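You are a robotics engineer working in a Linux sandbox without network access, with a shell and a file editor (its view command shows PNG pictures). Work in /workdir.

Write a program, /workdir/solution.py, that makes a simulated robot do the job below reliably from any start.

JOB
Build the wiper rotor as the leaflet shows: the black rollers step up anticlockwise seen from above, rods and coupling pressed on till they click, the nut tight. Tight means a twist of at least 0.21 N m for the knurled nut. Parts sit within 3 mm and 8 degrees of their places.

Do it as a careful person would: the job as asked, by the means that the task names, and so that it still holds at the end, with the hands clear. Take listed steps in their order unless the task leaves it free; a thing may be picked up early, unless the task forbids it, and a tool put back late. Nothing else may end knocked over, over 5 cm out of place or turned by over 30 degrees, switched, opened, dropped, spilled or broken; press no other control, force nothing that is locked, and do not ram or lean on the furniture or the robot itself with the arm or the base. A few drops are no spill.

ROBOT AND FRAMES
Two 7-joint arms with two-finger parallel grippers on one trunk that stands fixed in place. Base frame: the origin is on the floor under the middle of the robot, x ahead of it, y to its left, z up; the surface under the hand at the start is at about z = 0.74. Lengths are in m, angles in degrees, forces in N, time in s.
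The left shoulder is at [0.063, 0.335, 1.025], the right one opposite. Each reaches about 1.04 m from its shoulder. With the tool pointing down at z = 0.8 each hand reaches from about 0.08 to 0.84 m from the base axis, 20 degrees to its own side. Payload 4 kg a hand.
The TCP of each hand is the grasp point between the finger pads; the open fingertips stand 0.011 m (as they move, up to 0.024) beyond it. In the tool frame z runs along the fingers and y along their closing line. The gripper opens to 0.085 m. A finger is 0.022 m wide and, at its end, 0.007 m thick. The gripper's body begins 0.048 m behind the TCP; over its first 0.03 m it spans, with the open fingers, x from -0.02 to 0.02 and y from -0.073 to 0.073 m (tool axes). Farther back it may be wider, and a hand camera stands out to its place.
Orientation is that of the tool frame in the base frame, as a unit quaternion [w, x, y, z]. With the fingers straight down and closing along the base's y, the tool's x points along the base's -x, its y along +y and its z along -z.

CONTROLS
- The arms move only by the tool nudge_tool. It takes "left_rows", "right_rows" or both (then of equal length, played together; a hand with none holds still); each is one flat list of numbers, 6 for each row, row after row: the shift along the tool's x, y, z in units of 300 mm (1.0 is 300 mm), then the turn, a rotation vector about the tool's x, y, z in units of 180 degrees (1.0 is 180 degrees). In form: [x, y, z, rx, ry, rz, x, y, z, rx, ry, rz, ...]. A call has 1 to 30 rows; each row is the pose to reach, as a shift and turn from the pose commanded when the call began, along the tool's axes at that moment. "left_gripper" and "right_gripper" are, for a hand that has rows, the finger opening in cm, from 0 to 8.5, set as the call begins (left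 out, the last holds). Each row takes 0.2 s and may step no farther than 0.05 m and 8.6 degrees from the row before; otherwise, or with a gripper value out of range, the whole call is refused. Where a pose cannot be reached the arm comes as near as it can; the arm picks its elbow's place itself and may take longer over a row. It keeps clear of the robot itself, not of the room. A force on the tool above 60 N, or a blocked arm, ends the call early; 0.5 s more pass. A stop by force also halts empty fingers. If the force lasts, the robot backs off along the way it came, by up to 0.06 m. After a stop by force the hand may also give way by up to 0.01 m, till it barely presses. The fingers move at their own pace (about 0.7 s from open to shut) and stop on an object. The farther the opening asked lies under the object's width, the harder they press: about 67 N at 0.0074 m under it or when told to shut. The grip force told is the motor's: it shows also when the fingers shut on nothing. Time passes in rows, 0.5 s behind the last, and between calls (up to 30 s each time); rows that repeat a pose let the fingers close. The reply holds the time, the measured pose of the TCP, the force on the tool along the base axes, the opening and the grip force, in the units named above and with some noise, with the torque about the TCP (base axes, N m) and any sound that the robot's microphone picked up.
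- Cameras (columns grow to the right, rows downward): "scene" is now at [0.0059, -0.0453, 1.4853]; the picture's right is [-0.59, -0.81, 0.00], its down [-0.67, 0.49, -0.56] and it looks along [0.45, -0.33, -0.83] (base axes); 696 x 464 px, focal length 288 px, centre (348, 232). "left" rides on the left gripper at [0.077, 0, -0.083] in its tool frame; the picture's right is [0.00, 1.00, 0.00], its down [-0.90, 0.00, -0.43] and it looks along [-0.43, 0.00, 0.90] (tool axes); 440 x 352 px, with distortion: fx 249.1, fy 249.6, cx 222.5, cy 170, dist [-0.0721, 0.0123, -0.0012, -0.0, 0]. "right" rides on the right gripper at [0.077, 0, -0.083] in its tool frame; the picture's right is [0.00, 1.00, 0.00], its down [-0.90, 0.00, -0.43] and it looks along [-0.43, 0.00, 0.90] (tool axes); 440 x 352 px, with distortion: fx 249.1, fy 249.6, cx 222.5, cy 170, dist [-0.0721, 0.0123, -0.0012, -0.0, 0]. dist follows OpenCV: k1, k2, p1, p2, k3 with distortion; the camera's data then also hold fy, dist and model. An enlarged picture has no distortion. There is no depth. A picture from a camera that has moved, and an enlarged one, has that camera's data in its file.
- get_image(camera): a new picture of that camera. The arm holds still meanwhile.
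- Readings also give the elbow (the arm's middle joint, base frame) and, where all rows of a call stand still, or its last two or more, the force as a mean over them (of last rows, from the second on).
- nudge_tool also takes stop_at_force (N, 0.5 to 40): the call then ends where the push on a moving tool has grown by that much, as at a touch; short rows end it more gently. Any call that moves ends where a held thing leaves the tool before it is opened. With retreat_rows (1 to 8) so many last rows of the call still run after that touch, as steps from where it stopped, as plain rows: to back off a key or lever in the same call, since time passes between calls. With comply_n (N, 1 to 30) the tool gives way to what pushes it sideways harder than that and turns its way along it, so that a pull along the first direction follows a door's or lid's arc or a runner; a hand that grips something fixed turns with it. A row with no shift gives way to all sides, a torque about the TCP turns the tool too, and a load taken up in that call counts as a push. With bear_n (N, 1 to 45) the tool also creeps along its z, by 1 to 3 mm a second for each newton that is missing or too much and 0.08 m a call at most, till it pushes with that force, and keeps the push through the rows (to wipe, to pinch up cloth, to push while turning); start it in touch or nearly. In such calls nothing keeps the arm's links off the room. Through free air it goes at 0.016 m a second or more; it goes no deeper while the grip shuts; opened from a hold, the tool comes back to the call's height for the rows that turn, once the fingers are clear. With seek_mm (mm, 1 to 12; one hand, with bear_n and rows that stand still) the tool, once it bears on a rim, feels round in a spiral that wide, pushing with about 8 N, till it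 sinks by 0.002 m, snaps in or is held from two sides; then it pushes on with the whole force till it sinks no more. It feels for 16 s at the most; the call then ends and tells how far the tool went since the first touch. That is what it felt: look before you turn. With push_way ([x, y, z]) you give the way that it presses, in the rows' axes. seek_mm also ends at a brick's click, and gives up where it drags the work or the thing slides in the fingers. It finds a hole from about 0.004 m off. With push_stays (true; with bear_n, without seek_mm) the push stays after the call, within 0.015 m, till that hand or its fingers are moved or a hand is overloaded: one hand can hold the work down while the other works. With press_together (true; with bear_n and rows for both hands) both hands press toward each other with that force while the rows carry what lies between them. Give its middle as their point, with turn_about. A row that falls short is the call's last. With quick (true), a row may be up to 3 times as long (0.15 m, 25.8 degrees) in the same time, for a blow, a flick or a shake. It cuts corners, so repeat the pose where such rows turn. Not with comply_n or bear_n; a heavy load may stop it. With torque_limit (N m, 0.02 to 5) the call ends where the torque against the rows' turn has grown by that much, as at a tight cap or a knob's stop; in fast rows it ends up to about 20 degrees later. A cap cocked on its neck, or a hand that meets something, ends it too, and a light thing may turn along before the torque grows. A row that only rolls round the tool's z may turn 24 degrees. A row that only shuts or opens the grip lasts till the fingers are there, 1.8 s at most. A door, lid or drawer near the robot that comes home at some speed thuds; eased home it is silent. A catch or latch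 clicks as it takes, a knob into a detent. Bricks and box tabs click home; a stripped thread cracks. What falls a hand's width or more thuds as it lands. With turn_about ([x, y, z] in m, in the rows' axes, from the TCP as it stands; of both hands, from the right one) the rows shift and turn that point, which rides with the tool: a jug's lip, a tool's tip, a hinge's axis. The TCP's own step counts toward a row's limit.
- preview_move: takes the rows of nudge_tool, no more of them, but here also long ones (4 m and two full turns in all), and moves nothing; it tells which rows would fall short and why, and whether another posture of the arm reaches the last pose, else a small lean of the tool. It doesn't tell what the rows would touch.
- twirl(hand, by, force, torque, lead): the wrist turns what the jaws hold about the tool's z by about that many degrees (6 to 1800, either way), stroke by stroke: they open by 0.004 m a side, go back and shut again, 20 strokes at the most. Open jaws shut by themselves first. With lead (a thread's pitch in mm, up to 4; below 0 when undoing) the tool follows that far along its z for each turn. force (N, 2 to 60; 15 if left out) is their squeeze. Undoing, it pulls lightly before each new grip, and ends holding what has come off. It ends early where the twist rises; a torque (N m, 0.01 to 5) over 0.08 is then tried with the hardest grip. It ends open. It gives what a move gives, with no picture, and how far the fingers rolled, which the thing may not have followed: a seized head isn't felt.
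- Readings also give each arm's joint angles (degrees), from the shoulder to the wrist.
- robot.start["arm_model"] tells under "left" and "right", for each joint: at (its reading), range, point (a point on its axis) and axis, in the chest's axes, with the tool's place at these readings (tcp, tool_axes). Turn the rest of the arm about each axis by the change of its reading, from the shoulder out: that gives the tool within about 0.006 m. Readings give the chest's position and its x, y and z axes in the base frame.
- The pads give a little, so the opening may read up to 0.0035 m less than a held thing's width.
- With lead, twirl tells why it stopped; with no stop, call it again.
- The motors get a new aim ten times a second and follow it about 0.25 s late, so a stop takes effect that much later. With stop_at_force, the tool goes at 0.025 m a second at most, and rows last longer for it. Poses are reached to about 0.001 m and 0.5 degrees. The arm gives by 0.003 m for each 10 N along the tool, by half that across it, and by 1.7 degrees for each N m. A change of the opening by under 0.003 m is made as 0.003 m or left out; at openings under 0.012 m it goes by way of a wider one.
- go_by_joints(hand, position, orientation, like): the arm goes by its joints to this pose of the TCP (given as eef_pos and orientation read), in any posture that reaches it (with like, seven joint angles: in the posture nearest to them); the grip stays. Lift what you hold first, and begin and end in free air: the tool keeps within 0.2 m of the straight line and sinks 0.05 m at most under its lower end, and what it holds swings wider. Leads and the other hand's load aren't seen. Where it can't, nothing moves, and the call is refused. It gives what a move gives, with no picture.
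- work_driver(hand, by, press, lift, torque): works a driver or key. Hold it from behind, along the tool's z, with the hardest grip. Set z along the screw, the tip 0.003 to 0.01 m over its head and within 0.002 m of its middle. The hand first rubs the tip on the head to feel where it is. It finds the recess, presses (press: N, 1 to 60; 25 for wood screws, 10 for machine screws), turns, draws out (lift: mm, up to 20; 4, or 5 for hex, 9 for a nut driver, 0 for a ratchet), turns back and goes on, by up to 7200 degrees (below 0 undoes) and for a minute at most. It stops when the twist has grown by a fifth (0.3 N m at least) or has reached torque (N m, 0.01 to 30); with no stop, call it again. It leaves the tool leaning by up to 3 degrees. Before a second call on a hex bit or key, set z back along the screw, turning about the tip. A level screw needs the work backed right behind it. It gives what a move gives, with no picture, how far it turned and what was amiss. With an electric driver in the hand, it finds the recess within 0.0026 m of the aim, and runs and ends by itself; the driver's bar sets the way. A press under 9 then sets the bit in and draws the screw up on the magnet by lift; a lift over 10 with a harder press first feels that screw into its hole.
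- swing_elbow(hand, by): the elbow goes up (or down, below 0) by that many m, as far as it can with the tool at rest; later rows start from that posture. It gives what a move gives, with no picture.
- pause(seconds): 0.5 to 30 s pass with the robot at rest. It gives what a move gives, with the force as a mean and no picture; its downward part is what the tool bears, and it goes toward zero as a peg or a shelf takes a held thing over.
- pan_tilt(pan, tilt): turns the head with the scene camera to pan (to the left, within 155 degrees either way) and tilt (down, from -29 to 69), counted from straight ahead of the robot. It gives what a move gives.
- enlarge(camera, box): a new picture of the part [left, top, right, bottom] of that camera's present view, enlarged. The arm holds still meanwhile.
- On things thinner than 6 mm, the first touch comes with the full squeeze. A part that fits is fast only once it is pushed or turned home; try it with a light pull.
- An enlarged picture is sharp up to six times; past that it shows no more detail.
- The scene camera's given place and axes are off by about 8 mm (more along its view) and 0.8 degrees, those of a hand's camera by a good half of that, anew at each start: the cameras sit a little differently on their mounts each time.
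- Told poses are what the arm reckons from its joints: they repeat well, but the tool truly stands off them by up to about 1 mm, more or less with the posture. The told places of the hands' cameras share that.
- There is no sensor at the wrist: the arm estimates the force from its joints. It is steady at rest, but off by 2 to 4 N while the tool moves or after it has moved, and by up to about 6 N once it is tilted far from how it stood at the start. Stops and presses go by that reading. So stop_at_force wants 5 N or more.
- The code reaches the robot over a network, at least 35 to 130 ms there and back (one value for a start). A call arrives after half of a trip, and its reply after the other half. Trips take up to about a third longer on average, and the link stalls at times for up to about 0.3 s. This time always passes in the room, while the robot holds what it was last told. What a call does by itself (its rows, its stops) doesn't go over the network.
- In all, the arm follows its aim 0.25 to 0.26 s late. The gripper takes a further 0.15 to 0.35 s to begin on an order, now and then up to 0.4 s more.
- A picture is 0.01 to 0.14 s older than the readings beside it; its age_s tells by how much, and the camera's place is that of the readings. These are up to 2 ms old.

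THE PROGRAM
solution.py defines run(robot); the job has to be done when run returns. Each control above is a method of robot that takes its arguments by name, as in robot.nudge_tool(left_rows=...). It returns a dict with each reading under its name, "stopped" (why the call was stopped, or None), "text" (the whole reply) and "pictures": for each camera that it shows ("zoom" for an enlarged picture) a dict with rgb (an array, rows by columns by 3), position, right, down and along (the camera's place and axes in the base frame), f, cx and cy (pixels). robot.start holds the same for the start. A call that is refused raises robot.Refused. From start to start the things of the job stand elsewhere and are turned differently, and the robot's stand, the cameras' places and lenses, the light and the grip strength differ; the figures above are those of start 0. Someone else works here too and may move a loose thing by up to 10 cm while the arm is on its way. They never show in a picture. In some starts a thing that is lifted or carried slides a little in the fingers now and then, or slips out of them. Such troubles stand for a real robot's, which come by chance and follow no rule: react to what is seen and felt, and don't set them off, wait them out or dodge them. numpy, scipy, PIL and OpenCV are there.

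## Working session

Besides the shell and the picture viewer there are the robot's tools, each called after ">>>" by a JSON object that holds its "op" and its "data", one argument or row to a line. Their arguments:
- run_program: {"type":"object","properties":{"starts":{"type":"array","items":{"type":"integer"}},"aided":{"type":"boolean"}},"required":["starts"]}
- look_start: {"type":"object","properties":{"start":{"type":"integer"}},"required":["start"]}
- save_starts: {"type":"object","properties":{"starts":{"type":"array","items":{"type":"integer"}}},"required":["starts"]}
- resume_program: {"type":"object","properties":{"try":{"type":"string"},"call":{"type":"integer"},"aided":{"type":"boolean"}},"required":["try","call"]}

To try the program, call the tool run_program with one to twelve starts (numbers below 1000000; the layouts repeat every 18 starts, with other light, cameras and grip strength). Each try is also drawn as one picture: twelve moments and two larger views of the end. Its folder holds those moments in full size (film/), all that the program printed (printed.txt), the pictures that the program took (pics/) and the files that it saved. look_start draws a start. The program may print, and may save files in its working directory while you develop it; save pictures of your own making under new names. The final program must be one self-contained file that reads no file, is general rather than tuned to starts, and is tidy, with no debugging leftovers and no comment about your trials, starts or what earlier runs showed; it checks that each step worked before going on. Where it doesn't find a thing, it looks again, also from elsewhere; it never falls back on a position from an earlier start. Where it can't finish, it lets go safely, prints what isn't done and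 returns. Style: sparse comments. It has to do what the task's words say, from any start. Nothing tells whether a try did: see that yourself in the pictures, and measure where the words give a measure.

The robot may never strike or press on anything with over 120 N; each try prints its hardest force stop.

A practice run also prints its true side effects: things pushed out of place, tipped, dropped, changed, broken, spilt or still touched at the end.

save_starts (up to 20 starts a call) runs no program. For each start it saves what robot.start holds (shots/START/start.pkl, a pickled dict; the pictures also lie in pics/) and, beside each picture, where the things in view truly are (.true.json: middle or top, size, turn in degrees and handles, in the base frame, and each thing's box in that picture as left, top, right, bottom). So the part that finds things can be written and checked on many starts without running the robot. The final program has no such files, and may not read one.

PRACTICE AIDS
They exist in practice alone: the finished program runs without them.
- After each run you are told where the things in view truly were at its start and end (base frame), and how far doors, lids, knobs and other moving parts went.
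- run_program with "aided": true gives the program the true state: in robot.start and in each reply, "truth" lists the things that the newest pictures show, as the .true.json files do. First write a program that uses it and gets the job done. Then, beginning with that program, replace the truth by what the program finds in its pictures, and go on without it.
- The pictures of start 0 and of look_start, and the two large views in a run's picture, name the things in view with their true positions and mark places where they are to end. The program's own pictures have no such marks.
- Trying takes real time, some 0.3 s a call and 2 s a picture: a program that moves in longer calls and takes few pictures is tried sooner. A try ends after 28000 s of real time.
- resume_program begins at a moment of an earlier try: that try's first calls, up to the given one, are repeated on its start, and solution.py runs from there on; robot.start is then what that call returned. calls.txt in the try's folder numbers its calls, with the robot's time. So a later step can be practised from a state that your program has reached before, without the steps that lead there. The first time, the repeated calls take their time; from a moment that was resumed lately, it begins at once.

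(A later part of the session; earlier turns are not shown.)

```bash
cd /workdir && cat src/a_geom.py src/b_vision.py
```

```text
"""Builds the wiper rotor with the right arm, guided by its hand camera.

Lengths are in mm and angles in degrees; the robot's own units appear only in Hand.
"""
from copy import copy
from itertools import product

import cv2
import numpy as np
from scipy.optimize import least_squares
from scipy.spatial import cKDTree
from scipy.spatial.transform import Rotation

UP = np.array([0.0, 0.0, 1.0])
BENCH = 740.0


class Trouble(Exception):
    """A step did not work; it may be tried again."""


class GiveUp(Exception):
    """The job cannot be carried on."""


def vec(*values):
    return np.array(values, float)


def norm(v):
    return float(np.linalg.norm(v))


def price(option):
    return option[0]


def wrap(angle, period=360.0):
    return (angle + period / 2) % period - period / 2


def bearing(v):
    return float(np.degrees(np.arctan2(v[1], v[0])))


def heading(angle):
    return vec(np.cos(np.radians(angle)), np.sin(np.radians(angle)), 0)


def turn(v):
    return Rotation.from_rotvec(v, degrees=True).as_matrix()


def turn_of(R):
    return Rotation.from_matrix(R).as_rotvec(degrees=True)


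def tool_axes(yaw, tilt=0.0):
    """Fingers down and leaning towards yaw by tilt; the camera is on the side opposite to yaw."""
    return turn(UP * yaw) @ turn([0, -tilt, 0]) @ np.diag([-1.0, 1.0, -1.0])


class Pose:
    def __init__(self, p=(0, 0, 0), R=np.eye(3)):
        self.p, self.R = np.array(p, float), R

    def __call__(self, points):
        return np.asarray(points) @ self.R.T + self.p

    def __mul__(self, other):
        return Pose(self(other.p), self.R @ other.R)

    def inverse(self):
        return Pose(-self.p @ self.R, self.R.T)

    def local(self, points):
        return (np.asarray(points) - self.p) @ self.R

    def shifted(self, d):
        return Pose(self.p + d, self.R)

    def varied(self, x):
        return Pose(self.p + self.R @ x[:3], self.R @ turn(x[3:]))

    @property
    def yaw(self):
        return bearing(self.R[:, 0])

    @property
    def lean(self):
        return float(np.degrees(np.arccos(np.clip(self.R[2, 2], -1, 1))))


def upright(p, yaw=0.0):
    return Pose(p, turn(UP * yaw))


def circle(x, y, z, r, n):
    a = np.linspace(0, 2 * np.pi, n, endpoint=False)
    out = np.stack([np.cos(a), np.sin(a), 0 * a], 1)
    return vec(x, y, z) + r * out, np.cross(UP, out)


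def segment(a, b, step):
    a, b = vec(*a), vec(*b)
    t = np.linspace(0, 1, max(2, int(norm(b - a) / step) + 1))[:, None]
    return a + t * (b - a), (b - a) / norm(b - a) + 0 * t


class Shape:
    """Circular rims (x, y, z, r), upright cylinders (x, y, z0, z1, r) and straight edges.

    Walls show their sides as edges; cores only hide what is behind them.
    """

    def __init__(self, rims=(), walls=(), cores=(), lines=()):
        self.rims, self.walls, self.cores, self.lines = list(rims), list(walls), list(cores), list(lines)

    def __add__(self, other):
        return Shape(self.rims + other.rims, self.walls + other.walls,
                     self.cores + other.cores, self.lines + other.lines)

    def at(self, x, y, z):
        def move(cylinders):
            return [(a + x, b + y, z0 + z, z1 + z, r) for a, b, z0, z1, r in cylinders]
        return Shape([(a + x, b + y, c + z, r) for a, b, c, r in self.rims], move(self.walls), move(self.cores),
                     [(vec(*a) + (x, y, z), vec(*b) + (x, y, z)) for a, b in self.lines])

    def solid(self):
        return Shape(cores=self.walls + self.cores)

    def hides(self, points, eye):
        hidden = np.zeros(len(points), bool)
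        d = eye - points
        d[np.abs(d[:, 2]) < 1e-6, 2] = 1e-6
        for x, y, z0, z1, r in self.walls + self.cores:
            ends = np.clip((vec(z0 + 0.3, z1 - 0.3) - points[:, 2:]) / d[:, 2:], 0, 1)
            t0, t1 = ends.min(1), ends.max(1)
            o = points[:, :2] - (x, y)
            t = np.clip(-(o * d[:, :2]).sum(1) / ((d[:, :2] ** 2).sum(1) + 1e-9), t0, t1)
            hidden |= (np.linalg.norm(o + t[:, None] * d[:, :2], axis=1) < r - 0.3) & (t1 > t0)
        return hidden

    def outline(self, eye):
        """The edge points seen from eye, and the edges' directions."""
        curves = [circle(*rim, int(np.clip(4 * rim[3], 24, 120))) for rim in self.rims]
        curves += [segment(a, b, 2.5) for a, b in self.lines]
        for x, y, z0, z1, r in self.walls:
            d = eye[:2] - (x, y)
            half = np.degrees(np.arccos(min(1.0, r / max(norm(d), 1e-6))))
            for side in (-1, 1):
                foot = vec(x, y, 0) + r * heading(bearing(d) + side * half)
                curves.append(segment(foot + UP * (z0 + 0.9), foot + UP * (z1 - 0.9), 2.5))
        points, along = np.vstack([c[0] for c in curves]), np.vstack([c[1] for c in curves])
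        seen = ~self.hides(points, eye)
        return points[seen], along[seen]

    def tops(self):
        """Points round the top of each cylinder, for keeping clear of it."""
        return np.vstack([circle(x, y, z1, r, int(np.clip(r, 8, 40)))[0] for x, y, _, z1, r in self.walls + self.cores])


def sleeve(height, radius, bore):
    return Shape([(0, 0, height, radius - 0.5), (0, 0, height, bore), (0, 0, 0.3, radius)],
                 [(0, 0, 0, height, radius)])


def marks(shape):
    """The part of the shape's outline that tells how it is turned."""
    return Shape([rim for rim in shape.rims if rim[0] or rim[1]], shape.walls, shape.cores)


PITCH_RADIUS = 44.0
SOCKETS = [PITCH_RADIUS * heading(120 * k) for k in range(3)]
SOCKET_TOP = 20.0
SHOULDER = 123.0
SHAFT_TOP = 192.0
ROD_FOOT = 4.5
COUPLING_FOOT = 178.0
THREAD_PITCH = 1.75
RUN_DOWN = 2160.0       # about how far the nut turns till it meets the dish
RACK_TOP = 30.0
RACK_SLOTS = [vec(0, y, 0) for y in (60, 0, -60)]


def spider_shape():
    shape = Shape([(0, 0, 20, 14.3), (0, 0, 20, 7.25)], cores=[(0, 0, 0, 20, 15)])
    for s in SOCKETS:
        side = np.cross(UP, s) * 5.5 / PITCH_RADIUS
        shape += Shape([(*s[:2], 8, 11), (*s[:2], 8, 5.6)], cores=[(*s[:2], 0, 8, 11), (*0.55 * s[:2], 0, 8, 5.5)],
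                       lines=[(0.4 * s + k * side + 8 * UP, 0.75 * s + k * side + 8 * UP) for k in (-1, 1)])
    return shape


def turned(*steps, top=(), bottom=()):
    """A round part as seen from any side: its steps (z0, z1, r) and the radii of further rims on its end faces."""
    rims = [(0, 0, z, r - 0.4) for z0, z1, r in steps for z in (z0, z1)]
    rims += [(0, 0, steps[-1][1], r) for r in top] + [(0, 0, 0, r) for r in bottom]
    return Shape(rims, [(0, 0, *step) for step in steps])


class Kind:
    def __init__(self, label, count, height, width, pinch, shape, body, colour, face=0, least=0.6, slide=0):
        self.label, self.count, self.height, self.width, self.shape = label, count, height, width, shape
        self.pinch = pinch      # height of the fingertips over its foot
        self.body = body        # its shape once it has fallen over
        self.colour = colour    # ranges of lightness and yellowness against the mat
        self.face = face        # radius of a circle on the top face, where its colour is read
        self.least = least      # how well its edges have to match
        self.slide = slide      # how far it may slide down its rod once let go
        self.keyed = not slide  # it has a right way up
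        self.hull = np.vstack([shape.tops(), shape.tops() * (1, 1, 0)])

    def at_rest(self, spot, yaw, lean):
        """Its pose over spot when it stands (lean 0), lies (90), is upside down (180) or leans."""
        R = turn(UP * yaw) @ turn([0, lean, 0])
        return Pose(spot + UP * (abs(R[2, 0]) * self.width + abs(R[2, 2]) * self.height) / 2 - R[:, 2] * self.height / 2, R)

    def width_at(self, grip):
        """Its width between the pads when grip is its pose in the tool's frame."""
        return self.height if abs(grip.R[1, 2]) > 0.7 else self.width


STEEL, YELLOW = ((-0.6, 3), (-0.4, 0.1)), ((-0.5, 3), (0.2, 3))
ROD_SHAPE = Shape([(0, 0, 135, 2.5), (0, 0, 0.5, 5)], [(0, 0, 0, 129, 5)], [(0, 0, 129, 135, 3)])
ROD = Kind('guide rod', 3, 135, 10, 103, ROD_SHAPE, ROD_SHAPE, STEEL)
RING = Kind('thrust ring', 3, 9, 22, 0.5, Shape([(0, 0, 9, 10.5), (0, 0, 9, 6.5)], cores=[(0, 0, 0, 9, 11)]),
            turned((0, 9, 11), top=[6.5], bottom=[6.5]), ((0, 3), (0.03, 0.7)), 8.5, slide=65)
BLACK = Kind('black roller', 3, 20, 26, 3, sleeve(20, 13, 7.5), turned((0, 20, 13), top=[7.5], bottom=[7.5]),
             ((-4, 0.3), (-0.45, 0.1)), 10, 0.42, slide=55)
WHITE = Kind('white roller', 6, 36, 26, 14, sleeve(36, 13, 7.5), turned((0, 36, 13), top=[7.5], bottom=[7.5]),
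             ((0.35, 3), (-0.4, 0.05)), 10, 0.7, slide=45)
SPIDER = Kind('top spider', 1, 20, 30, 8.5, spider_shape(), None, STEEL, 11, 0.5)
DISH = Kind('distributor dish', 1, 14, 54, 1.2,
            Shape([(0, 0, 12, 27), (0, 0, 12, 24.4), (0, 0, 14, 12), (0, 0, 14, 7.25)], cores=[(0, 0, 0, 12, 27), (0, 0, 0, 14, 12)]),
            turned((0, 12, 27), (12, 14, 12), top=[7.25], bottom=[7.25]), STEEL, 9.6, 0.5)
NUT = Kind('knurled nut', 1, 17, 32, 5, Shape([(0, 0, 17, 15.3), (0, 0, 17, 6.25)], cores=[(0, 0, 0, 17, 16)]),
           turned((0, 5, 11), (5, 17, 15.8), top=[6.25], bottom=[6.25]), YELLOW, 11, 0.7)
BAND = Shape([(0, 0, 8, 17), (0, 0, 12, 17)])
COUPLING = Kind('coupling', 1, 22, 34, 5, Shape([(0, 0, 22, 16.4), (0, 0, 0.1, 17)], [(0, 0, 0, 21.5, 17)]) + BAND,
                turned((0, 22, 17), bottom=[5]) + BAND, YELLOW, 4, 0.7)
LOOSE = [RING, BLACK, WHITE, SPIDER, DISH, NUT, COUPLING]

DISC = Shape([(0, 0, 12, 60)], cores=[(0, 0, 0, 12, 60)])
SHAFT = Shape(cores=[(0, 0, 12, 20, 15), (0, 0, 20, SHOULDER, 10.3), (0, 0, SHOULDER, 156, 7.3),
                     (0, 0, 156, 174, 6.3), (0, 0, 174, SHAFT_TOP, 5)])
BOSSES = Shape([(x, y, SOCKET_TOP, r) for x, y, _ in SOCKETS for r in (10.5, 6.7)],
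               cores=[(x, y, 12, SOCKET_TOP, 11) for x, y, _ in SOCKETS])
RACK = Shape(cores=[(0, y, 0, RACK_TOP, 19) for y in range(-60, 61, 15)],
             lines=[((x, -75, RACK_TOP), (x, 75, RACK_TOP)) for x in (-19, 19)]
             + [((-15, y, RACK_TOP), (15, y, RACK_TOP)) for y in (-79.5, 79.5)])


# From the rack's middle: the wall, the taped-off area, the logger and the places where a part may be put down.
WALL, TAPE = -240.0, 395.0
WORK_AREA = vec(-415, -235, -50), vec(70, 380, 50)
LOGGER = np.array([(x, y, 100) for x in range(-170, 0, 20) for y in range(480, 600, 20)], float)
SPOTS = np.array([(x, y, 0) for x in range(-370, -60, 30) for y in range(-160, 360, 30)], float)
# From the right end of its foot.
LEAFLET = np.array([(0.52 * z - 4, y, z) for y in range(-8, 450, 18) for z in range(0, 290, 18)])

# ---------------------------------------------------------------- seeing

MOUNT = Pose((76.7, 0, -83.0), np.stack([vec(0, 1, 0), vec(-0.9026, 0, -0.4305), vec(-0.4305, 0, 0.9026)], 1))
FRAME = (440, 352)
LENS_F, LENS_CENTRE = 249.3, vec(222.5, 170)


def sample(image, uv, how=cv2.INTER_LINEAR):
    return cv2.remap(image, uv.astype(np.float32), None, how, borderMode=cv2.BORDER_CONSTANT)


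def edge_field(log_image, valid=None):
    """Edge directions as doubled angles, near unit length at every clear edge."""
    gx = cv2.Sobel(log_image, cv2.CV_32F, 1, 0) / 8
    gy = cv2.Sobel(log_image, cv2.CV_32F, 0, 1) / 8
    field = np.dstack([(gx * gx - gy * gy).sum(2), (2 * gx * gy).sum(2)])
    power = np.linalg.norm(field, axis=2)
    floor = 12 * np.median(power if valid is None else power[valid]) + 2e-4
    field /= (power + floor)[..., None]
    return field if valid is None else field * valid[..., None]


def doubled(normals):
    return np.stack([normals[:, 0] ** 2 - normals[:, 1] ** 2, 2 * normals[:, 0] * normals[:, 1]], 1)


def screened(screens, points, eye):
    """Which points are hidden behind any of the screens (shape, pose)."""
    return sum((shape.hides(pose.local(points), pose.local(eye)) for shape, pose in screens), np.zeros(len(points))) > 0


class View:
    """An undistorted picture from the hand camera."""

    def __init__(self, picture, trim):
        axes = np.stack([picture['right'], picture['down'], picture['along']], 1)
        self.told = Pose(1000 * np.asarray(picture['position']), Rotation.from_matrix(axes).as_matrix())
        self.tool = self.told * MOUNT.inverse()
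        self.eye = self.told.varied(trim)
        self.f, self.centre = picture['f'], vec(picture['cx'], picture['cy']) - 0.5
        self.rgb = np.ascontiguousarray(picture['rgb'][..., :3])
        self.develop(cv2.GaussianBlur(np.log(self.rgb.astype(np.float32) + 20), (0, 0), 0.8))
        self.boxes = np.zeros((0, 2, 3))
        green = self.rgb[::2, ::2][self.log[::2, ::2, 1] - self.log[::2, ::2, 0] > 0.09]
        self.mat = np.median(green, axis=0) if len(green) > 200 else vec(60, 85, 70)

    def develop(self, log, softness=1.0):
        self.log, self.field, self.softness = log, edge_field(log), softness
        self.noise = float(np.median(np.linalg.norm(np.diff(log, axis=1), axis=2)))
        return self

    def hues(self):
        """The view with only the edges between mat and not mat; shiny steel shows no sharp edge in its lightness."""
        red = cv2.GaussianBlur(self.log[..., 0] - self.log[..., 1], (0, 0), 1)
        return copy(self).develop(np.dstack([2 * np.minimum(red, 0.05)] * 3), 1.8)

    def pixel(self, points):
        d = self.eye.local(points)
        return d[..., :2] / np.maximum(d[..., 2:], 1.0) * self.f + self.centre

    def ground(self, uv, z):
        uv = np.asarray(uv, float)
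        d = np.concatenate([(uv - self.centre) / self.f, np.ones(uv.shape[:-1] + (1,))], -1) @ self.eye.R.T
        return self.eye.p + d * (z - self.eye.p[2]) / np.minimum(d[..., 2:], -0.2)

    def scale(self, point):
        return self.f / max(self.eye.local(point)[2], 1.0)

    def shows(self, points, margin=4):
        """Which points are in the picture and not behind the gripper."""
        uv = self.pixel(points)
        inside = (uv > margin).all(-1) & (uv < vec(*self.rgb.shape[1::-1]) - margin).all(-1)
        eye = self.tool.local(self.eye.p)
        d = self.tool.local(points) - eye + 1e-9
        for low, high in self.boxes:
            a, b = (low - eye) / d, (high - eye) / d
            enter, leave = np.minimum(a, b).max(-1), np.maximum(a, b).min(-1)
            inside &= ~((enter < leave) & (enter < 1) & (leave > 0))
        return inside

    def outline(self, shape, pose, screens=()):
        points, along = shape.outline(pose.local(self.eye.p))
        seen = self.shows(pose(points)) & ~screened(screens, pose(points), self.eye.p)
        return points[seen], along[seen]

    def normals(self, pose, points, along):
        uv = self.pixel(pose(points))
        t = self.pixel(pose(points + 0.1 * along)) - uv
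        t /= np.linalg.norm(t, axis=1)[:, None] + 1e-12
        return uv, t[:, ::-1] * (1, -1)

    def edges(self, pose, points, along, reach):
        """The nearest clear edge across each outline point: its pixel, the normal and a weight."""
        uv, n = self.normals(pose, points, along)
        if not len(uv):
            return uv, n, np.zeros(0)
        k = np.arange(-np.ceil(reach) - 1.5, np.ceil(reach) + 1.6, 0.5)
        line = uv[:, None] + n[:, None] * k[:, None]
        profile = sum(sample(self.log, line + a * n[:, None, ::-1] * (1, -1), cv2.INTER_CUBIC) for a in (-1.5, 0, 1.5)) / 3
        g, k = np.linalg.norm(profile[:, 2:] - profile[:, :-2], axis=2), k[1:-1]
        least = max(0.025, 2.2 * self.noise)
        peak = (g[:, 1:-1] >= g[:, 2:]) & (g[:, 1:-1] > g[:, :-2]) & (g[:, 1:-1] > least) & (g[:, 1:-1] < 3)
        merit = peak * np.sqrt(g[:, 1:-1]) * np.exp(-0.5 * (k[1:-1] / reach) ** 2)
        i, j = np.arange(len(uv)), merit.argmax(1) + 1
        a, b, c = g[i, j - 1], g[i, j], g[i, j + 1]
        found = merit.max(1) > 0
        offset = found * (k[j] + 0.25 * np.clip((a - c) / np.minimum(a - 2 * b + c, -1e-9), -2, 2))
        return uv + n * offset[:, None], n, found * np.minimum(1, b / (3 * least))

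    def support(self, shape, pose, screens=(), slack=0.5):
        """The share of the visible outline that has an edge within slack."""
        points, along = self.outline(shape, pose, screens)
        if len(points) < 10:
            return 0.0
        limit = max(1.0, slack * self.softness * self.scale(pose(points.mean(0))))
        uv, n, w = self.edges(pose, points, along, limit)
        aligned = (sample(self.field, uv[None])[0] * doubled(n)).sum(1) > 0.1
        return float(np.mean((w > 0) & aligned & (np.linalg.norm(uv - self.pixel(pose(points)), axis=1) < limit)))

    def covered(self, screens, widest=50):
        """1 where a pixel shows any of the screens; cylinders of a wider radius, like the disc, don't count."""
        mask = np.zeros(self.rgb.shape[:2], np.uint8)
        for shape, pose in screens:
            for x, y, z0, z1, r in shape.walls + shape.cores:
                rims = pose(np.vstack([circle(x, y, z, r + 1, 16)[0] for z in (z0, z1)]))
                if r < widest:
                    cv2.fillConvexPoly(mask, cv2.convexHull(np.clip(self.pixel(rims), -3000, 3000).astype(np.int32)), 1)
        return mask

    def blurred(self, step, point, masked=()):
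        """The edge field, softened for a search in such steps, without the edges of the masked things."""
        return cv2.GaussianBlur(self.field * (1 - self.covered(masked))[..., None], (0, 0), max(0.5, 0.4 * step * self.scale(point)))

    def scores(self, field, pose, points, along, shifts):
        """How well the outline matches the field at each of the shifts."""
        n = doubled(self.normals(pose, points, along)[1])
        return (sample(field, self.pixel(pose(points)[None] + shifts[:, None])) * n).sum(2).mean(1)

    def search(self, shape, poses, shifts, step, screens=(), masked=()):
        """The best match among the poses, each tried with all the shifts."""
        field, best, merit = self.blurred(step, poses[0].p, masked), poses[0], -np.inf
        for pose in poses:
            points, along = self.outline(shape, pose, screens)
            if len(points) < 10:
                continue
            score = self.scores(field, pose, points, along, shifts)
            if score.max() > merit:
                best, merit = pose.shifted(shifts[score.argmax()]), score.max()
        return best

    def green(self, points):
        """Which points are as green as the mat."""
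        colour = sample(self.log, self.pixel(points))
        return colour[..., 1] - colour[..., 0] > 0.45 * np.log((self.mat[1] + 20) / (self.mat[0] + 20))

    def colour(self, points):
        """The median colour of those points that can be seen."""
        points = points[self.shows(points, 1)]
        if len(points) < 3:
            return None
        return np.median(sample(self.rgb, self.pixel(points)[None])[0], axis=0)


def grid(a, b, reach_a, reach_b, step):
    i, j = np.meshgrid(np.arange(-(reach_a // step), reach_a // step + 1), np.arange(-(reach_b // step), reach_b // step + 1))
    return step * (i.reshape(-1, 1) * vec(*a) + j.reshape(-1, 1) * vec(*b))


def level_grid(reach, step):
    return grid((1, 0, 0), (0, 1, 0), reach, reach, step)


def fit(views, shape, pose, spread, reach=2.0, screens=(), trim=None, trim_spread=None, prior=None):
    """Settles the pose on the edges in the views; spread is how far each of its six numbers may go from prior.

    With trim, the camera's mounting error is fitted too and returned as well.
    """
    prior = prior or pose
    sigma = np.maximum(np.concatenate([spread, [] if trim is None else trim_spread]), 1e-3)
    start = prior.inverse() * pose
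    x = np.concatenate([start.p, turn_of(start.R), [] if trim is None else trim])

    def place(x):
        if trim is not None:
            for view in views:
                view.eye = view.told.varied(x[6:])
        return prior.varied(x[:6])

    def project(x):
        now = place(x)
        return np.vstack([view.pixel(now(points)) for view, (points, _) in zip(views, outlines)])

    widest = max(2.0, reach * views[0].scale(pose.p))
    for pixels in np.geomspace(widest, 1.5, 5):
        now = place(x)
        outlines = [view.outline(shape, now, screens) for view in views]
        uv, n, w = map(np.concatenate, zip(*[view.edges(now, *o, pixels) for view, o in zip(views, outlines)]))
        if w.sum() < 5:
            break
        base = project(x)
        J = np.stack([((project(x + 0.01 * e) - base) * n).sum(1) * 100 for e in np.eye(len(x))], 1) * sigma
        r0, step, soft = ((base - uv) * n).sum(1), np.zeros(len(x)), max(0.5, pixels / 3)
        for _ in range(4):
            weight = 0.1 * w / (soft ** 2 + (r0 + J @ step) ** 2)
            step = -np.linalg.solve(J.T @ (J * weight[:, None]) + np.eye(len(x)), J.T @ (weight * r0) + x / sigma)
        x = x + sigma * step
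    return place(x) if trim is None else (place(x), x[6:])


def raster(view, z, step):
    """A level grid of points that covers the picture."""
    h, w = view.rgb.shape[:2]
    corners = view.ground([(0, 0), (w, 0), (0, h), (w, h)], z)
    low = np.maximum(corners.min(0), view.eye.p - 480)
    high = np.minimum(corners.max(0), view.eye.p + 480)
    x, y = np.meshgrid(np.arange(low[0], high[0], step), np.arange(low[1], high[1], step))
    return np.dstack([x, y, z + 0 * x])


def peaks(score, least, apart):
    return np.argwhere((score > least) & (score >= cv2.dilate(score, np.ones((apart, apart), np.uint8))))


class TopView:
    """A picture redrawn as from straight above, true to scale (1 px = 1 mm) at one height."""

    def __init__(self, view, z):
        self.points = raster(view, z, 1)
        (h, w), (rows, columns) = view.rgb.shape[:2], self.points.shape[:2]
        self.valid = np.repeat(np.repeat(view.shows(self.points[::4, ::4]), 4, 0), 4, 1)[:rows, :columns]
        self.valid = cv2.erode(self.valid.astype(np.uint8), np.ones((5, 5), np.uint8)) > 0
        blur = 0.5 * view.scale(view.ground((w / 2, h / 2), z))
        source = cv2.GaussianBlur(view.log, (0, 0), blur) if blur > 0.6 else view.log
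        self.field = edge_field(sample(source, view.pixel(self.points)), self.valid if self.valid.any() else None)

    def match(self, points, along, least):
        """Places where the outline, seen from above, matches at least that well."""
        half = int(np.abs(points[:, :2]).max()) + 3
        kernel = np.zeros((2 * half + 1, 2 * half + 1, 2), np.float32)
        cell = np.round(points[:, :2]).astype(int) + half
        np.add.at(kernel, (cell[:, 1], cell[:, 0]), -doubled(along) / len(points))
        score = sum(cv2.filter2D(self.field[..., c], -1, kernel[..., c], borderType=cv2.BORDER_CONSTANT) for c in (0, 1))
        return [(float(score[i, j]), self.points[i, j]) for i, j in peaks(score, least, 13)]


def flat_outline(shape, z):
    """The shape's edges at about that height, closely sampled."""
    curves = [circle(*rim, int(8 * rim[3])) for rim in shape.rims if abs(rim[2] - z) < 1]
    curves += [segment(a, b, 1) for a, b in shape.lines if abs(a[2] - z) < 1]
    return np.vstack([c[0] for c in curves]), np.vstack([c[1] for c in curves])
```

```bash
cd /workdir && cat src/c_find.py src/d_hand.py
```

```text
# ---------------------------------------------------------------- finding

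class Part:
    def __init__(self, kind, pose, merit=1.0):
        self.kind, self.pose, self.merit = kind, pose, merit

    @property
    def rest(self):
        return 90 * round(self.pose.lean / 90)

    @property
    def askew(self):
        """Whether it leans on something or lies on top of it."""
        return abs(self.pose.lean - self.rest) > 6 or abs(self.points[:, 2].min() - BENCH) > 6

    @property
    def standing(self):
        return not self.rest and not self.askew

    @property
    def screen(self):
        return self.kind.body if self.rest else self.kind.shape, self.pose

    @property
    def middle(self):
        return self.pose(self.kind.height / 2 * UP)

    @property
    def points(self):
        levels = np.linspace(0, 1, 2 + self.kind.height // 14 * bool(self.rest))
        return self.pose(np.vstack([self.kind.shape.tops() * (1, 1, t) for t in levels]))

    def reversed(self):
        return Part(self.kind, self.pose * Pose(self.kind.height * UP, turn([0, 180, 0])), self.merit)


def suits(kind, colour, mat, shade=0.0):
    """Whether the colours are the part's, judged against the mat's; shade is how much darker they may be."""
    ratio = np.log((colour + 3.0) / (mat + 3))
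    light, red, yellow = ratio.mean(-1), ratio[..., 0] - ratio[..., 1], ratio[..., 1] - ratio[..., 2]
    (darkest, lightest), (bluest, yellowest) = kind.colour
    return (red > 0.05) & (darkest - shade <= light) & (light <= lightest) & (bluest <= yellow) & (yellow <= yellowest)


def has_colour(view, kind, pose):
    if pose.lean < 20 and kind is ROD:
        return True
    rims = [(1, kind.face)] if pose.lean < 20 else [(t, 0.28 * kind.width) for t in (0.2, 0.5, 0.8)]
    colour = view.colour(pose(np.vstack([circle(0, 0, t * kind.height, r, 24)[0] for t, r in rims])))
    return colour is not None and suits(kind, colour, view.mat, 0 if pose.lean < 20 else 0.4)


def mat_share(view, points):
    """The share of the visible points that show the mat."""
    points = points[view.shows(points, 1)]
    return float(view.green(points[None]).mean()) if len(points) > 4 else 0.0


def best_yaw(view, shape, p, screens=()):
    pose = view.search(shape, [upright(p, a) for a in range(0, 120, 4)], level_grid(2, 1), 2, screens)
    return fit([view], shape, pose, (3, 3, 0, 0, 0, 5), screens=screens)


def sight_rotor(view, shape):
    """The rotor's pose and how well the view bears it out; its scale is left open, as the camera may be off."""
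    top, (points, along), found = TopView(view, BENCH + 12), flat_outline(DISC, 12), []
    discs = [(-score, view.eye.p + (p - view.eye.p) / scale)
             for scale in np.linspace(0.955, 1.045, 7) for score, p in top.match(scale * points, along, 0.25)]
    for _, p in sorted(discs, key=price)[:6]:
        pose = best_yaw(view, shape, p - 12 * UP)
        if view.shows(pose(np.array(SOCKETS) + 12 * UP)).all():
            found.append((view.support(shape, pose, slack=0.8), upright(view.ground(view.pixel(pose.p), BENCH), pose.yaw)))
    return max(found, key=lambda f: f[0], default=(0.0, None))


def sight_rack(view):
    top, found = TopView(view, BENCH + RACK_TOP), []
    points, along = flat_outline(RACK, RACK_TOP)
    for yaw in range(-9, 10, 3):
        R = turn(UP * yaw)
        found += [(score, upright((p[0], p[1], BENCH), yaw)) for score, p in top.match(points @ R.T, along @ R.T, 0.3)]
    for score, pose in sorted(found, key=lambda f: -f[0]):
        face = pose(grid((1, 0, 0), (0, 1, 0), 12, 72, 6) + RACK_TOP * UP)
        if view.shows(face).all() and mat_share(view, face) < 0.3 and mat_share(view, pose(segment((-45, -70, 0), (-45, 70, 0), 5)[0])) > 0.4:
            return score, fit([view], RACK, pose, (3, 3, 0, 0, 0, 3))
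    return 0.0, None


def sight_leaflet(views, rack):
    """The right end of the leaflet's foot, where paper begins behind the rack."""
    along = np.arange(200, -180, -3.0)

    def paper(line, depth):
        points, votes = line(np.c_[depth + 0 * along, along, 0 * along]), 0 * along
        for view in views:
            colour = sample(view.rgb, view.pixel(points)[None])[0].astype(float)
            votes += view.shows(points) * np.sign(colour[:, 0] - 1.8 * view.mat[0])
        return np.sign(votes)

    best = (60, rack * upright((35, -110, 0)))
    for line in (rack * upright((x, 0, 0), yaw) for x in range(25, 85, 3) for yaw in range(-6, 7, 3)):
        gain = np.cumsum(2 * paper(line, 4) - paper(line, -4))
        if gain.max() > best[0]:
            best = (gain.max(), line * upright((0, along[gain.argmax()], 0)))
    return best[1]


def sight_parts(view, kinds):
    """The parts of these kinds that stand on the mat."""
    found, tops = [], {}
    for kind in kinds:
        level = kind.shape.rims[0][2]
        if level not in tops:
            tops[level] = TopView(view, BENCH + level)
        for score, p in tops[level].match(*flat_outline(kind.shape, level), kind.least):
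            pose = upright((p[0], p[1], BENCH))
            if not has_colour(view, kind, pose) or mat_share(view, pose(circle(0, 0, 0, kind.width / 2 + 12, 36)[0])) < 0.3:
                continue
            if kind is SPIDER:
                pose = best_yaw(view, kind.shape, pose.p)
                arms = pose([t * s + 8 * UP for s in SOCKETS for t in (0.45, 0.55, 0.65, 0.75)])
                if view.support(Shape(kind.shape.rims[2:]), pose, slack=0.8) < 0.5 or mat_share(view, arms) > 0.3:
                    continue
            found.append(Part(kind, pose, score))
    return found


def patches(view, kind, rest, screens):
    """Poses at which a patch that isn't mat, nor any known thing, has the size of the fallen part."""
    points = raster(view, BENCH + (kind.width if rest == 90 else kind.height) / 2, 2)
    odd, known = ~view.green(points), np.zeros(points.shape[:2], np.uint8)
    known[odd] = screened(screens, view.ground(view.pixel(points[odd]), BENCH), view.eye.p)
    known = cv2.dilate(known, np.ones((5, 5), np.uint8)) > 0
    field = (view.shows(points) * np.where(odd, ~known, -1)).astype(np.float32)
    half = (max(kind.height, kind.width) + 30) // 4
    x, y = 2.0 * np.mgrid[-half:half + 1, -half:half + 1][::-1]
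    yaws, scores = range(0, 180, 180 if rest == 180 else 3 if kind is ROD else 15), []
    for c, s, _ in map(heading, yaws):
        beyond = np.hypot(x, y) - kind.width / 2 if rest == 180 else \
            np.maximum(abs(c * x + s * y) - kind.height / 2, abs(c * y - s * x) - kind.width / 2)
        inner, outer = beyond < -0.5, (beyond > 3) & (beyond < 8)
        scores.append(cv2.filter2D(field, -1, inner / inner.sum() - 0.6 * outer / outer.sum(), borderType=cv2.BORDER_CONSTANT))
    best, score = np.argmax(scores, axis=0), np.max(scores, axis=0)
    found = sorted(peaks(score, 0.45 if kind is ROD else 0.9, half | 1), key=lambda cell: -score[tuple(cell)])
    return [kind.at_rest(vec(*points[i, j, :2], BENCH), yaws[best[i, j]], rest) for i, j in found[:6]]


def blotches(view, kind, screens):
    """Rough guesses at a part that is half hidden or on the disc: blobs of its colour that nothing known accounts for."""
    points = raster(view, BENCH + 18, 2)
    uv, blob = view.pixel(points), kind.width / 8
    odd = view.shows(points) & ~view.green(points) & suits(kind, sample(view.rgb, uv), view.mat)
    scores = []
    for widest in (50, 100):
        field = (odd & (sample(view.covered(screens, widest), uv) == 0)).astype(np.float32)
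        scores.append(cv2.GaussianBlur(field, (0, 0), blob) - 1.3 * cv2.GaussianBlur(field, (0, 0), 4 * blob))
    score = np.max(scores, axis=0)
    return [Part(kind, upright(points[i, j] - kind.height / 2 * UP), score[i, j] / 2) for i, j in peaks(score, 0.2, 15)]


def rated(views, kind, pose, screens):
    return Part(kind, pose, np.mean([view.support(kind.body, pose, screens, slack=0.7) for view in views]))


def settle(views, kind, spot, yaw, rest, screens, reach):
    """The part in that rest that best fits the views near spot."""
    turns = [0] if rest != 90 else range(-4, 5) if kind is ROD else range(-24, 25, 6)
    poses, shifts = [kind.at_rest(spot, yaw + a, rest) for a in turns], level_grid(reach, 1)
    spread = (1, 3, 3, 4, 0.5, 0) if rest == 90 else (3, 3, 1, 0, 0, 0)
    starts = [view.search(kind.body, poses, shifts, 1, screens, screens if reach > 20 else ()) for view in views]
    found = [rated(views, kind, fit(views, kind.body, start, spread, screens=screens), screens) for start in starts]
    return max(found, key=lambda part: part.merit)


def settle_askew(views, kind, spot, yaw, screens):
    """The part that best fits all the views near spot, at any lean and height."""
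    if kind is ROD:
        ways = product(yaw + np.arange(-14, 15, 2), range(66, 115, 4))
    else:
        ways = [(yaw, lean) for lean in range(0, 181 if kind.keyed else 91, 15)
                for yaw in np.arange(0, 360, 15 / max(np.sin(np.radians(lean)), 0.04))]
    shifts = np.vstack([level_grid(24, 3) + z * UP for z in range(-15, 28, 3)])
    fields, starts = [view.blurred(3, spot, screens) for view in views], []
    for pose in (kind.at_rest(spot, *way) for way in ways):
        score = 0
        for view, field in zip(views, fields):
            points, along = kind.body.outline(pose.local(view.eye.p))
            every = 1 + len(points) // 70
            score += view.scores(field, pose, points[::every], along[::every], shifts)
        starts.append((-score.max(), pose.shifted(shifts[score.argmax()])))
    starts = sorted(starts, key=price)[:8]
    poses = [fit(views, kind.body, pose, (3, 3, 3, 8, 8, 0), reach=2.5, screens=screens) for _, pose in starts]
    found = [rated(views, kind, pose, screens) for pose in poses]
    return max(found, key=lambda part: (part.points[:, 2].min() > BENCH - 4, evidence(views, part, screens)))


def credible(views, part):
    """Whether it has its colour; a lying rod must have mat on both sides, or any straight edge would pass for one."""
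    sides = [part.pose(segment((0, y, 0), (0, y, ROD.height), 4)[0]) for y in (-11, 11) if part.kind is ROD and part.rest]
    return any(has_colour(view, part.kind, part.pose) for view in views) \
        and all(max(mat_share(view, side) for view in views) > 0.25 for side in sides)


def sight_fallen(view, kind, screens):
    """The parts of this kind that lie on their side or upside down."""
    found = []
    for rest in (90, 180) if kind in (DISH, NUT, COUPLING) else (90,) if kind.body else ():
        for pose in patches(view, kind, rest, screens):
            if has_colour(view, kind, pose):
                spot = vec(*Part(kind, pose).middle[:2], BENCH)
                found.append(settle([view], kind, spot, bearing(pose.R[:, 2]), rest, screens, 5))
    return [part for part in found if part.merit > 0.45 and credible([view], part)]


def evidence(views, part, screens):
    """How many more of the part's edge points are seen in the views than missed."""
    body, pose = part.kind.body, part.pose
    return sum(len(view.outline(body, pose, screens)[0]) * (2 * view.support(body, pose, screens, slack=0.7) - 1) for view in views)


def taper(view, end, axis):
    """From 1 if the end from which a lying rod runs along axis is pointed, to -1 if it is blunt."""
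    side = np.cross(axis, view.eye.p - end)
    along, across = np.meshgrid(np.arange(-7, 22, 0.25), np.arange(-10, 10, 0.25))
    points = end + along[..., None] * axis + across[..., None] * side / norm(side)
    red = sample(view.log[..., 0] - view.log[..., 1], view.pixel(points))
    mat, steel = np.median(red[abs(across) > 8.5]), np.median(red[(abs(across) < 2) & (along > 8)])
    widths = (red > (mat + steel) / 2).sum(0) / 4
    full = np.median(widths[-30:])
    narrowing = ((widths > 0.2 * full) & (widths < 0.85 * full)).sum() / 4
    return np.clip(narrowing - 2.7, -1, 1) if view.shows(points).all() and 7 < full < 11.5 and narrowing < 6 else 0


def pointing(views, rod):
    """The lying rod with its tip at the pointed end."""
    axis = rod.pose.R[:, 2]
    vote = sum(taper(view, rod.pose(ROD.height * UP), -axis) - taper(view, rod.pose.p, axis) for view in views)
    return rod if vote >= 0 else rod.reversed()


def identify(views, part, screens):
    """The part as it rests about there, or None."""
    kind, spot, yaw = part.kind, vec(*part.middle[:2], BENCH), bearing(part.pose.R[:, 2])
    if kind is ROD:
        best = settle([view.hues() if part.rest else view for view in views], kind, spot, yaw, part.rest, screens, 20 if part.rest else 60)
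    else:
        ways = [(0, 0)] + [(0, 180)] * kind.keyed + [(yaw, 90) for yaw in range(0, 360 if kind.keyed else 180, 45)]
        best = max((settle(views, kind, spot, *way, screens, 20) for way in ways), key=lambda p: evidence(views, p, screens))
    if best.merit < 0.85 and len(views) > 1 and (kind is not ROD or part.rest):
        other = settle_askew(views, kind, spot, yaw, screens)
        if other.askew and other.merit > best.merit + 0.04 and other.points[:, 2].min() > BENCH - 4:
            best = other
    if best.merit > (0.6 if kind in (ROD, DISH) else 0.7) + 0.1 * (len(views) == 1) and credible(views, best):
        return pointing(views, best) if kind is ROD and best.rest else best
    return None


def distinct(sightings, screens):
    """One part for each thing in the sightings (part, view); what only overlaps a better one is left out."""
    parts, screens = [], list(screens)
    for part, view in sorted(sightings, key=lambda s: -s[0].merit - (s[0].kind in (SPIDER, DISH))):
        same = [p for p in parts if p.kind is part.kind and norm(p.middle - part.middle) < 15]
        behind = view.ground(view.pixel(part.middle if part.rest else part.pose(part.kind.height * UP)), BENCH)[None]
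        if same:
            same[0].merit = min(same[0].merit + 0.08, 1.0)
        elif not screened(screens, behind, view.eye.p)[0]:
            parts.append(part)
            screens.append(part.screen)
    return parts

# ---------------------------------------------------------------- moving

SHOULDERS = {'right': vec(60, -330, 1025), 'left': vec(60, 330, 1025)}
UPPER_ARM, FOREARM, WRIST_TO_TCP = 420.8, 314.3, 309.5
PALM = -48.0


def tip_reach(opening):
    """How far the fingertips stand beyond the TCP."""
    return float(np.interp(opening, [0, 26, 42, 54, 70, 85], [24, 23.2, 21.6, 19.7, 16, 11]))


def gripper_boxes(opening):
    half, tip = opening / 2, tip_reach(opening)
    boxes = [((-14, -42, -105), (14, 42, PALM)), ((-38, -38, -300), (38, 38, -104)),
             ((-57, -21, -129), (-30, 21, -87)), ((63, -17, -123), (103, 17, -86)),
             ((30, -8, -134), (70, 8, -107)), ((30, -46, -170), (86, 46, -137)), ((-65, -65, -380), (65, 65, -230))]
    finger = [((-11, half, tip - 38), (11, half + 7.5, tip)), ((-9, half + 7, tip - 42), (9, half + 13.5, tip - 6)),
              ((-14.5, half, tip - 47), (14.5, half + 16, tip - 38)), ((-14.5, half, tip - 60), (14.5, half + 37, tip - 46)),
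              ((-20, min(half, 14), -90), (20, half + 15, tip - 60)), ((-12, 40, -98), (12, max(70, half + 40), tip - 66))]
    for (x0, y0, z0), (x1, y1, z1) in finger:
        boxes += [((x0, y0, z0), (x1, y1, z1)), ((x0, -y1, z0), (x1, -y0, z1))]
    return np.array(boxes, float)


def posture(tool):
    """With the elbow up: shoulder-to-wrist distance, the wrist's bend and its roll (joint 7)."""
    d = tool.p - WRIST_TO_TCP * tool.R[:, 2] - SHOULDERS['right']
    span = norm(d)
    inner = np.arccos(np.clip((span ** 2 + FOREARM ** 2 - UPPER_ARM ** 2) / (2 * span * FOREARM), -1, 1))
    pitch = np.arcsin(d[2] / span) - inner
    forearm = np.cos(pitch) * heading(bearing(d)) + np.sin(pitch) * UP
    hinge = tool.R.T @ np.cross(forearm, tool.R[:, 2])
    bend = np.degrees(np.arccos(np.clip(forearm @ tool.R[:, 2], -1, 1)))
    swivel = np.degrees(np.arccos(np.clip(tool.R @ hinge @ heading(bearing(d) + 90) / (norm(hinge) + 1e-9), -1, 1)))
    return span, bend, float(np.degrees(np.arctan2(hinge[0], -hinge[1]))), swivel


class Chain:
    """The arm's joints, from the robot's own model."""

    def __init__(self, start, side):
        model, chest = start['arm_model'][side], 1000 * vec(*start['chest position'])
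        self.at, self.axes = vec(*model['at']), np.array(model['axis'])
        self.points = 1000 * np.array(model['point']) + chest
        self.tool = Pose(1000 * vec(*model['tcp']) + chest, Rotation.from_matrix(np.array(model['tool_axes']).T).as_matrix())

    def forward(self, angles):
        pose, points, axes = Pose(), [], []
        for point, axis, angle in zip(self.points, self.axes, angles - self.at):
            points.append(pose(point))
            axes.append(pose.R @ axis)
            R = turn(axis * angle)
            pose = pose * Pose(point - R @ point, R)
        return pose * self.tool, np.array(points), np.array(axes)

    def solve(self, goal):
        """Joint angles for a pose, with the elbow up."""
        angles = vec(bearing(goal.p - self.points[0]), 25, 0, 85, 0, 70, posture(goal)[2])
        free = [0, 1, 3, 4, 5, 6]
        for _ in range(40):
            tool, points, axes = self.forward(angles)
            error = np.r_[goal.p - tool.p, 300 * np.radians(turn_of(goal.R @ tool.R.T))]
            J = np.vstack([np.cross(axes, tool.p - points).T, 300 * axes.T])[:, free]
            step = np.degrees(np.linalg.solve(J.T @ J + 100 * np.eye(6), J.T @ error))
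            angles[free] += step * min(1, 15 / (np.abs(step).max() + 1e-9))
            if np.abs(step).max() < 0.05:
                break
        return angles

    def swing(self, start, goal):
        """The tool's poses as all the joints turn evenly from start to goal."""
        count = 2 + int(max(np.abs(goal - start)[:6].max() / 2.5, abs(goal[6] - start[6]) / 8))
        return [self.forward(angles)[0] for angles in np.linspace(start, goal, count)]


def eased(poses, pace=1.0):
    """Rows along a path of closely spaced poses, starting and ending gently."""
    costs = [max(norm(b.p - a.p) / 45, norm(turn_of(a.R.T @ b.R)) / 7.8, 1e-6) for a, b in zip(poses, poses[1:])]
    marks = np.r_[0, np.cumsum(costs)] / pace
    count = int(np.ceil(max(1.35 * marks[-1], min(3, 8 * marks[-1]), 1)))
    speed = np.minimum(1, np.minimum(np.arange(count) + 0.8, count - np.arange(count) - 0.2) / (0.25 * count))
    rows = []
    for mark in np.cumsum(speed) / speed.sum() * marks[-1]:
        i = min(np.searchsorted(marks, mark), len(poses) - 1)
        a, b, t = poses[i - 1], poses[i], (mark - marks[i - 1]) / (marks[i] - marks[i - 1])
        rows.append(Pose(a.p + t * (b.p - a.p), a.R @ turn(t * turn_of(a.R.T @ b.R))))
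    return rows


class Hand:
    def __init__(self, robot, side):
        self.robot, self.side = robot, side
        self.chain = Chain(robot.start, side)
        self.bias = np.zeros(3)
        self.trim = np.zeros(6)
        self.heard = ''
        self.read(robot.start)
        self.aim = self.tool

    def read(self, reply):
        w, x, y, z = reply[self.side + '_orientation']
        self.reply = reply
        self.tool = Pose(1000 * vec(*reply[self.side + '_eef_pos']) + self.bias, Rotation.from_quat([x, y, z, w]).as_matrix())
        self.opening = 1000 * reply[self.side + '_opening']
        self.force = vec(*reply[self.side + '_force'])
        self.torque = vec(*reply[self.side + '_ft_torque'])
        self.joints = vec(*reply[self.side + '_joint angles'])
        self.heard += ' '.join(line for line in reply['text'].splitlines() if line.startswith('heard'))
        return reply['stopped']

    def play(self, rows, grip=None, onward=False, **options):
        """Goes through the poses, one a row; returns why it was stopped, or None.

        With onward they count from the last row instead of from the tool, which gives way under load.
        """
        if grip is not None:
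            options[self.side + '_gripper'] = float(np.clip(grip, 0, 85)) / 10
        if not onward:
            self.aim = self.tool
        for first in range(0, len(rows), 30):
            numbers, last = [], np.zeros(3)
            for pose in rows[first:first + 30]:
                step = self.aim.inverse() * pose
                short = turn_of(step.R)
                last = min(short, short * (1 - 360 / max(norm(short), 1e-6)), key=lambda v: norm(v - last))
                numbers += [float(v) for v in np.r_[step.p / 300, last / 180]]
            stopped = self.read(self.robot.nudge_tool(**{self.side + '_rows': numbers}, **options))
            if stopped:
                return stopped
            self.aim = pose
        return None

    def go(self, goal, pace=1.0, rest=0, **options):
        return self.play(eased([self.tool, goal], pace) + [goal] * rest, **options)

    def grip(self, opening):
        return self.play([self.tool] * 2, grip=opening)

    def bear(self, force, rows=(), **options):
        """Presses straight down with that force."""
        return self.play(rows or [self.tool] * 4, bear_n=force, push_way=[float(v) for v in -UP @ self.tool.R], **options)

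    def unload(self):
        self.bear(2, [self.tool] * 6)

    def let_go(self, opening):
        """Takes the push off first, so that the hand doesn't dive as the fingers open."""
        if self.force[2] > 5:
            self.unload()
        self.grip(opening)

    def jump(self, goal):
        """Goes by the joints, which keeps the elbow up; rows would swing it towards the wall as the wrist rolls."""
        x, y, z, w = Rotation.from_matrix(goal.R).as_quat()
        return self.read(self.robot.go_by_joints(
            hand=self.side, position=[float(v) for v in (goal.p - self.bias) / 1000],
            orientation=[float(v) for v in (w, x, y, z)], like=[float(v) for v in self.chain.solve(goal)]))

    def raise_elbow(self, wall):
        if 1000 * self.reply[self.side + '_elbow'][1] < wall + 140:
            self.read(self.robot.swing_elbow(hand=self.side, by=0.15))

    def snap(self, box):
        view = View(self.robot.enlarge(camera=self.side, box=[int(round(v)) for v in box])['pictures']['zoom'], self.trim)
        view.boxes = np.delete(gripper_boxes(self.opening), range(1, 7), 0)
        self.bias = self.bias + view.tool.p - self.tool.p
        self.tool = view.tool
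        return view

    def look(self, points, margin=10.0):
        """An enlarged picture that holds the points, with margin round them."""
        d = (self.tool * MOUNT.varied(self.trim)).local(np.atleast_2d(points))
        depth = np.maximum(d[:, 2:], 30)
        uv = d[:, :2] / depth
        uv = LENS_CENTRE + LENS_F * uv / (1 + 0.06 * np.minimum((uv ** 2).sum(1, keepdims=True), 1))
        pad = margin * LENS_F / depth
        low, high = np.clip((uv - pad).min(0), 0, FRAME), np.clip((uv + pad).max(0), 0, FRAME)
        size = vec(*FRAME) * np.clip(((high - low) / FRAME).max(), 0.2, 1)
        low = np.clip((low + high - size) / 2, 0, FRAME - size)
        return self.snap([*low, *(low + size)])
```

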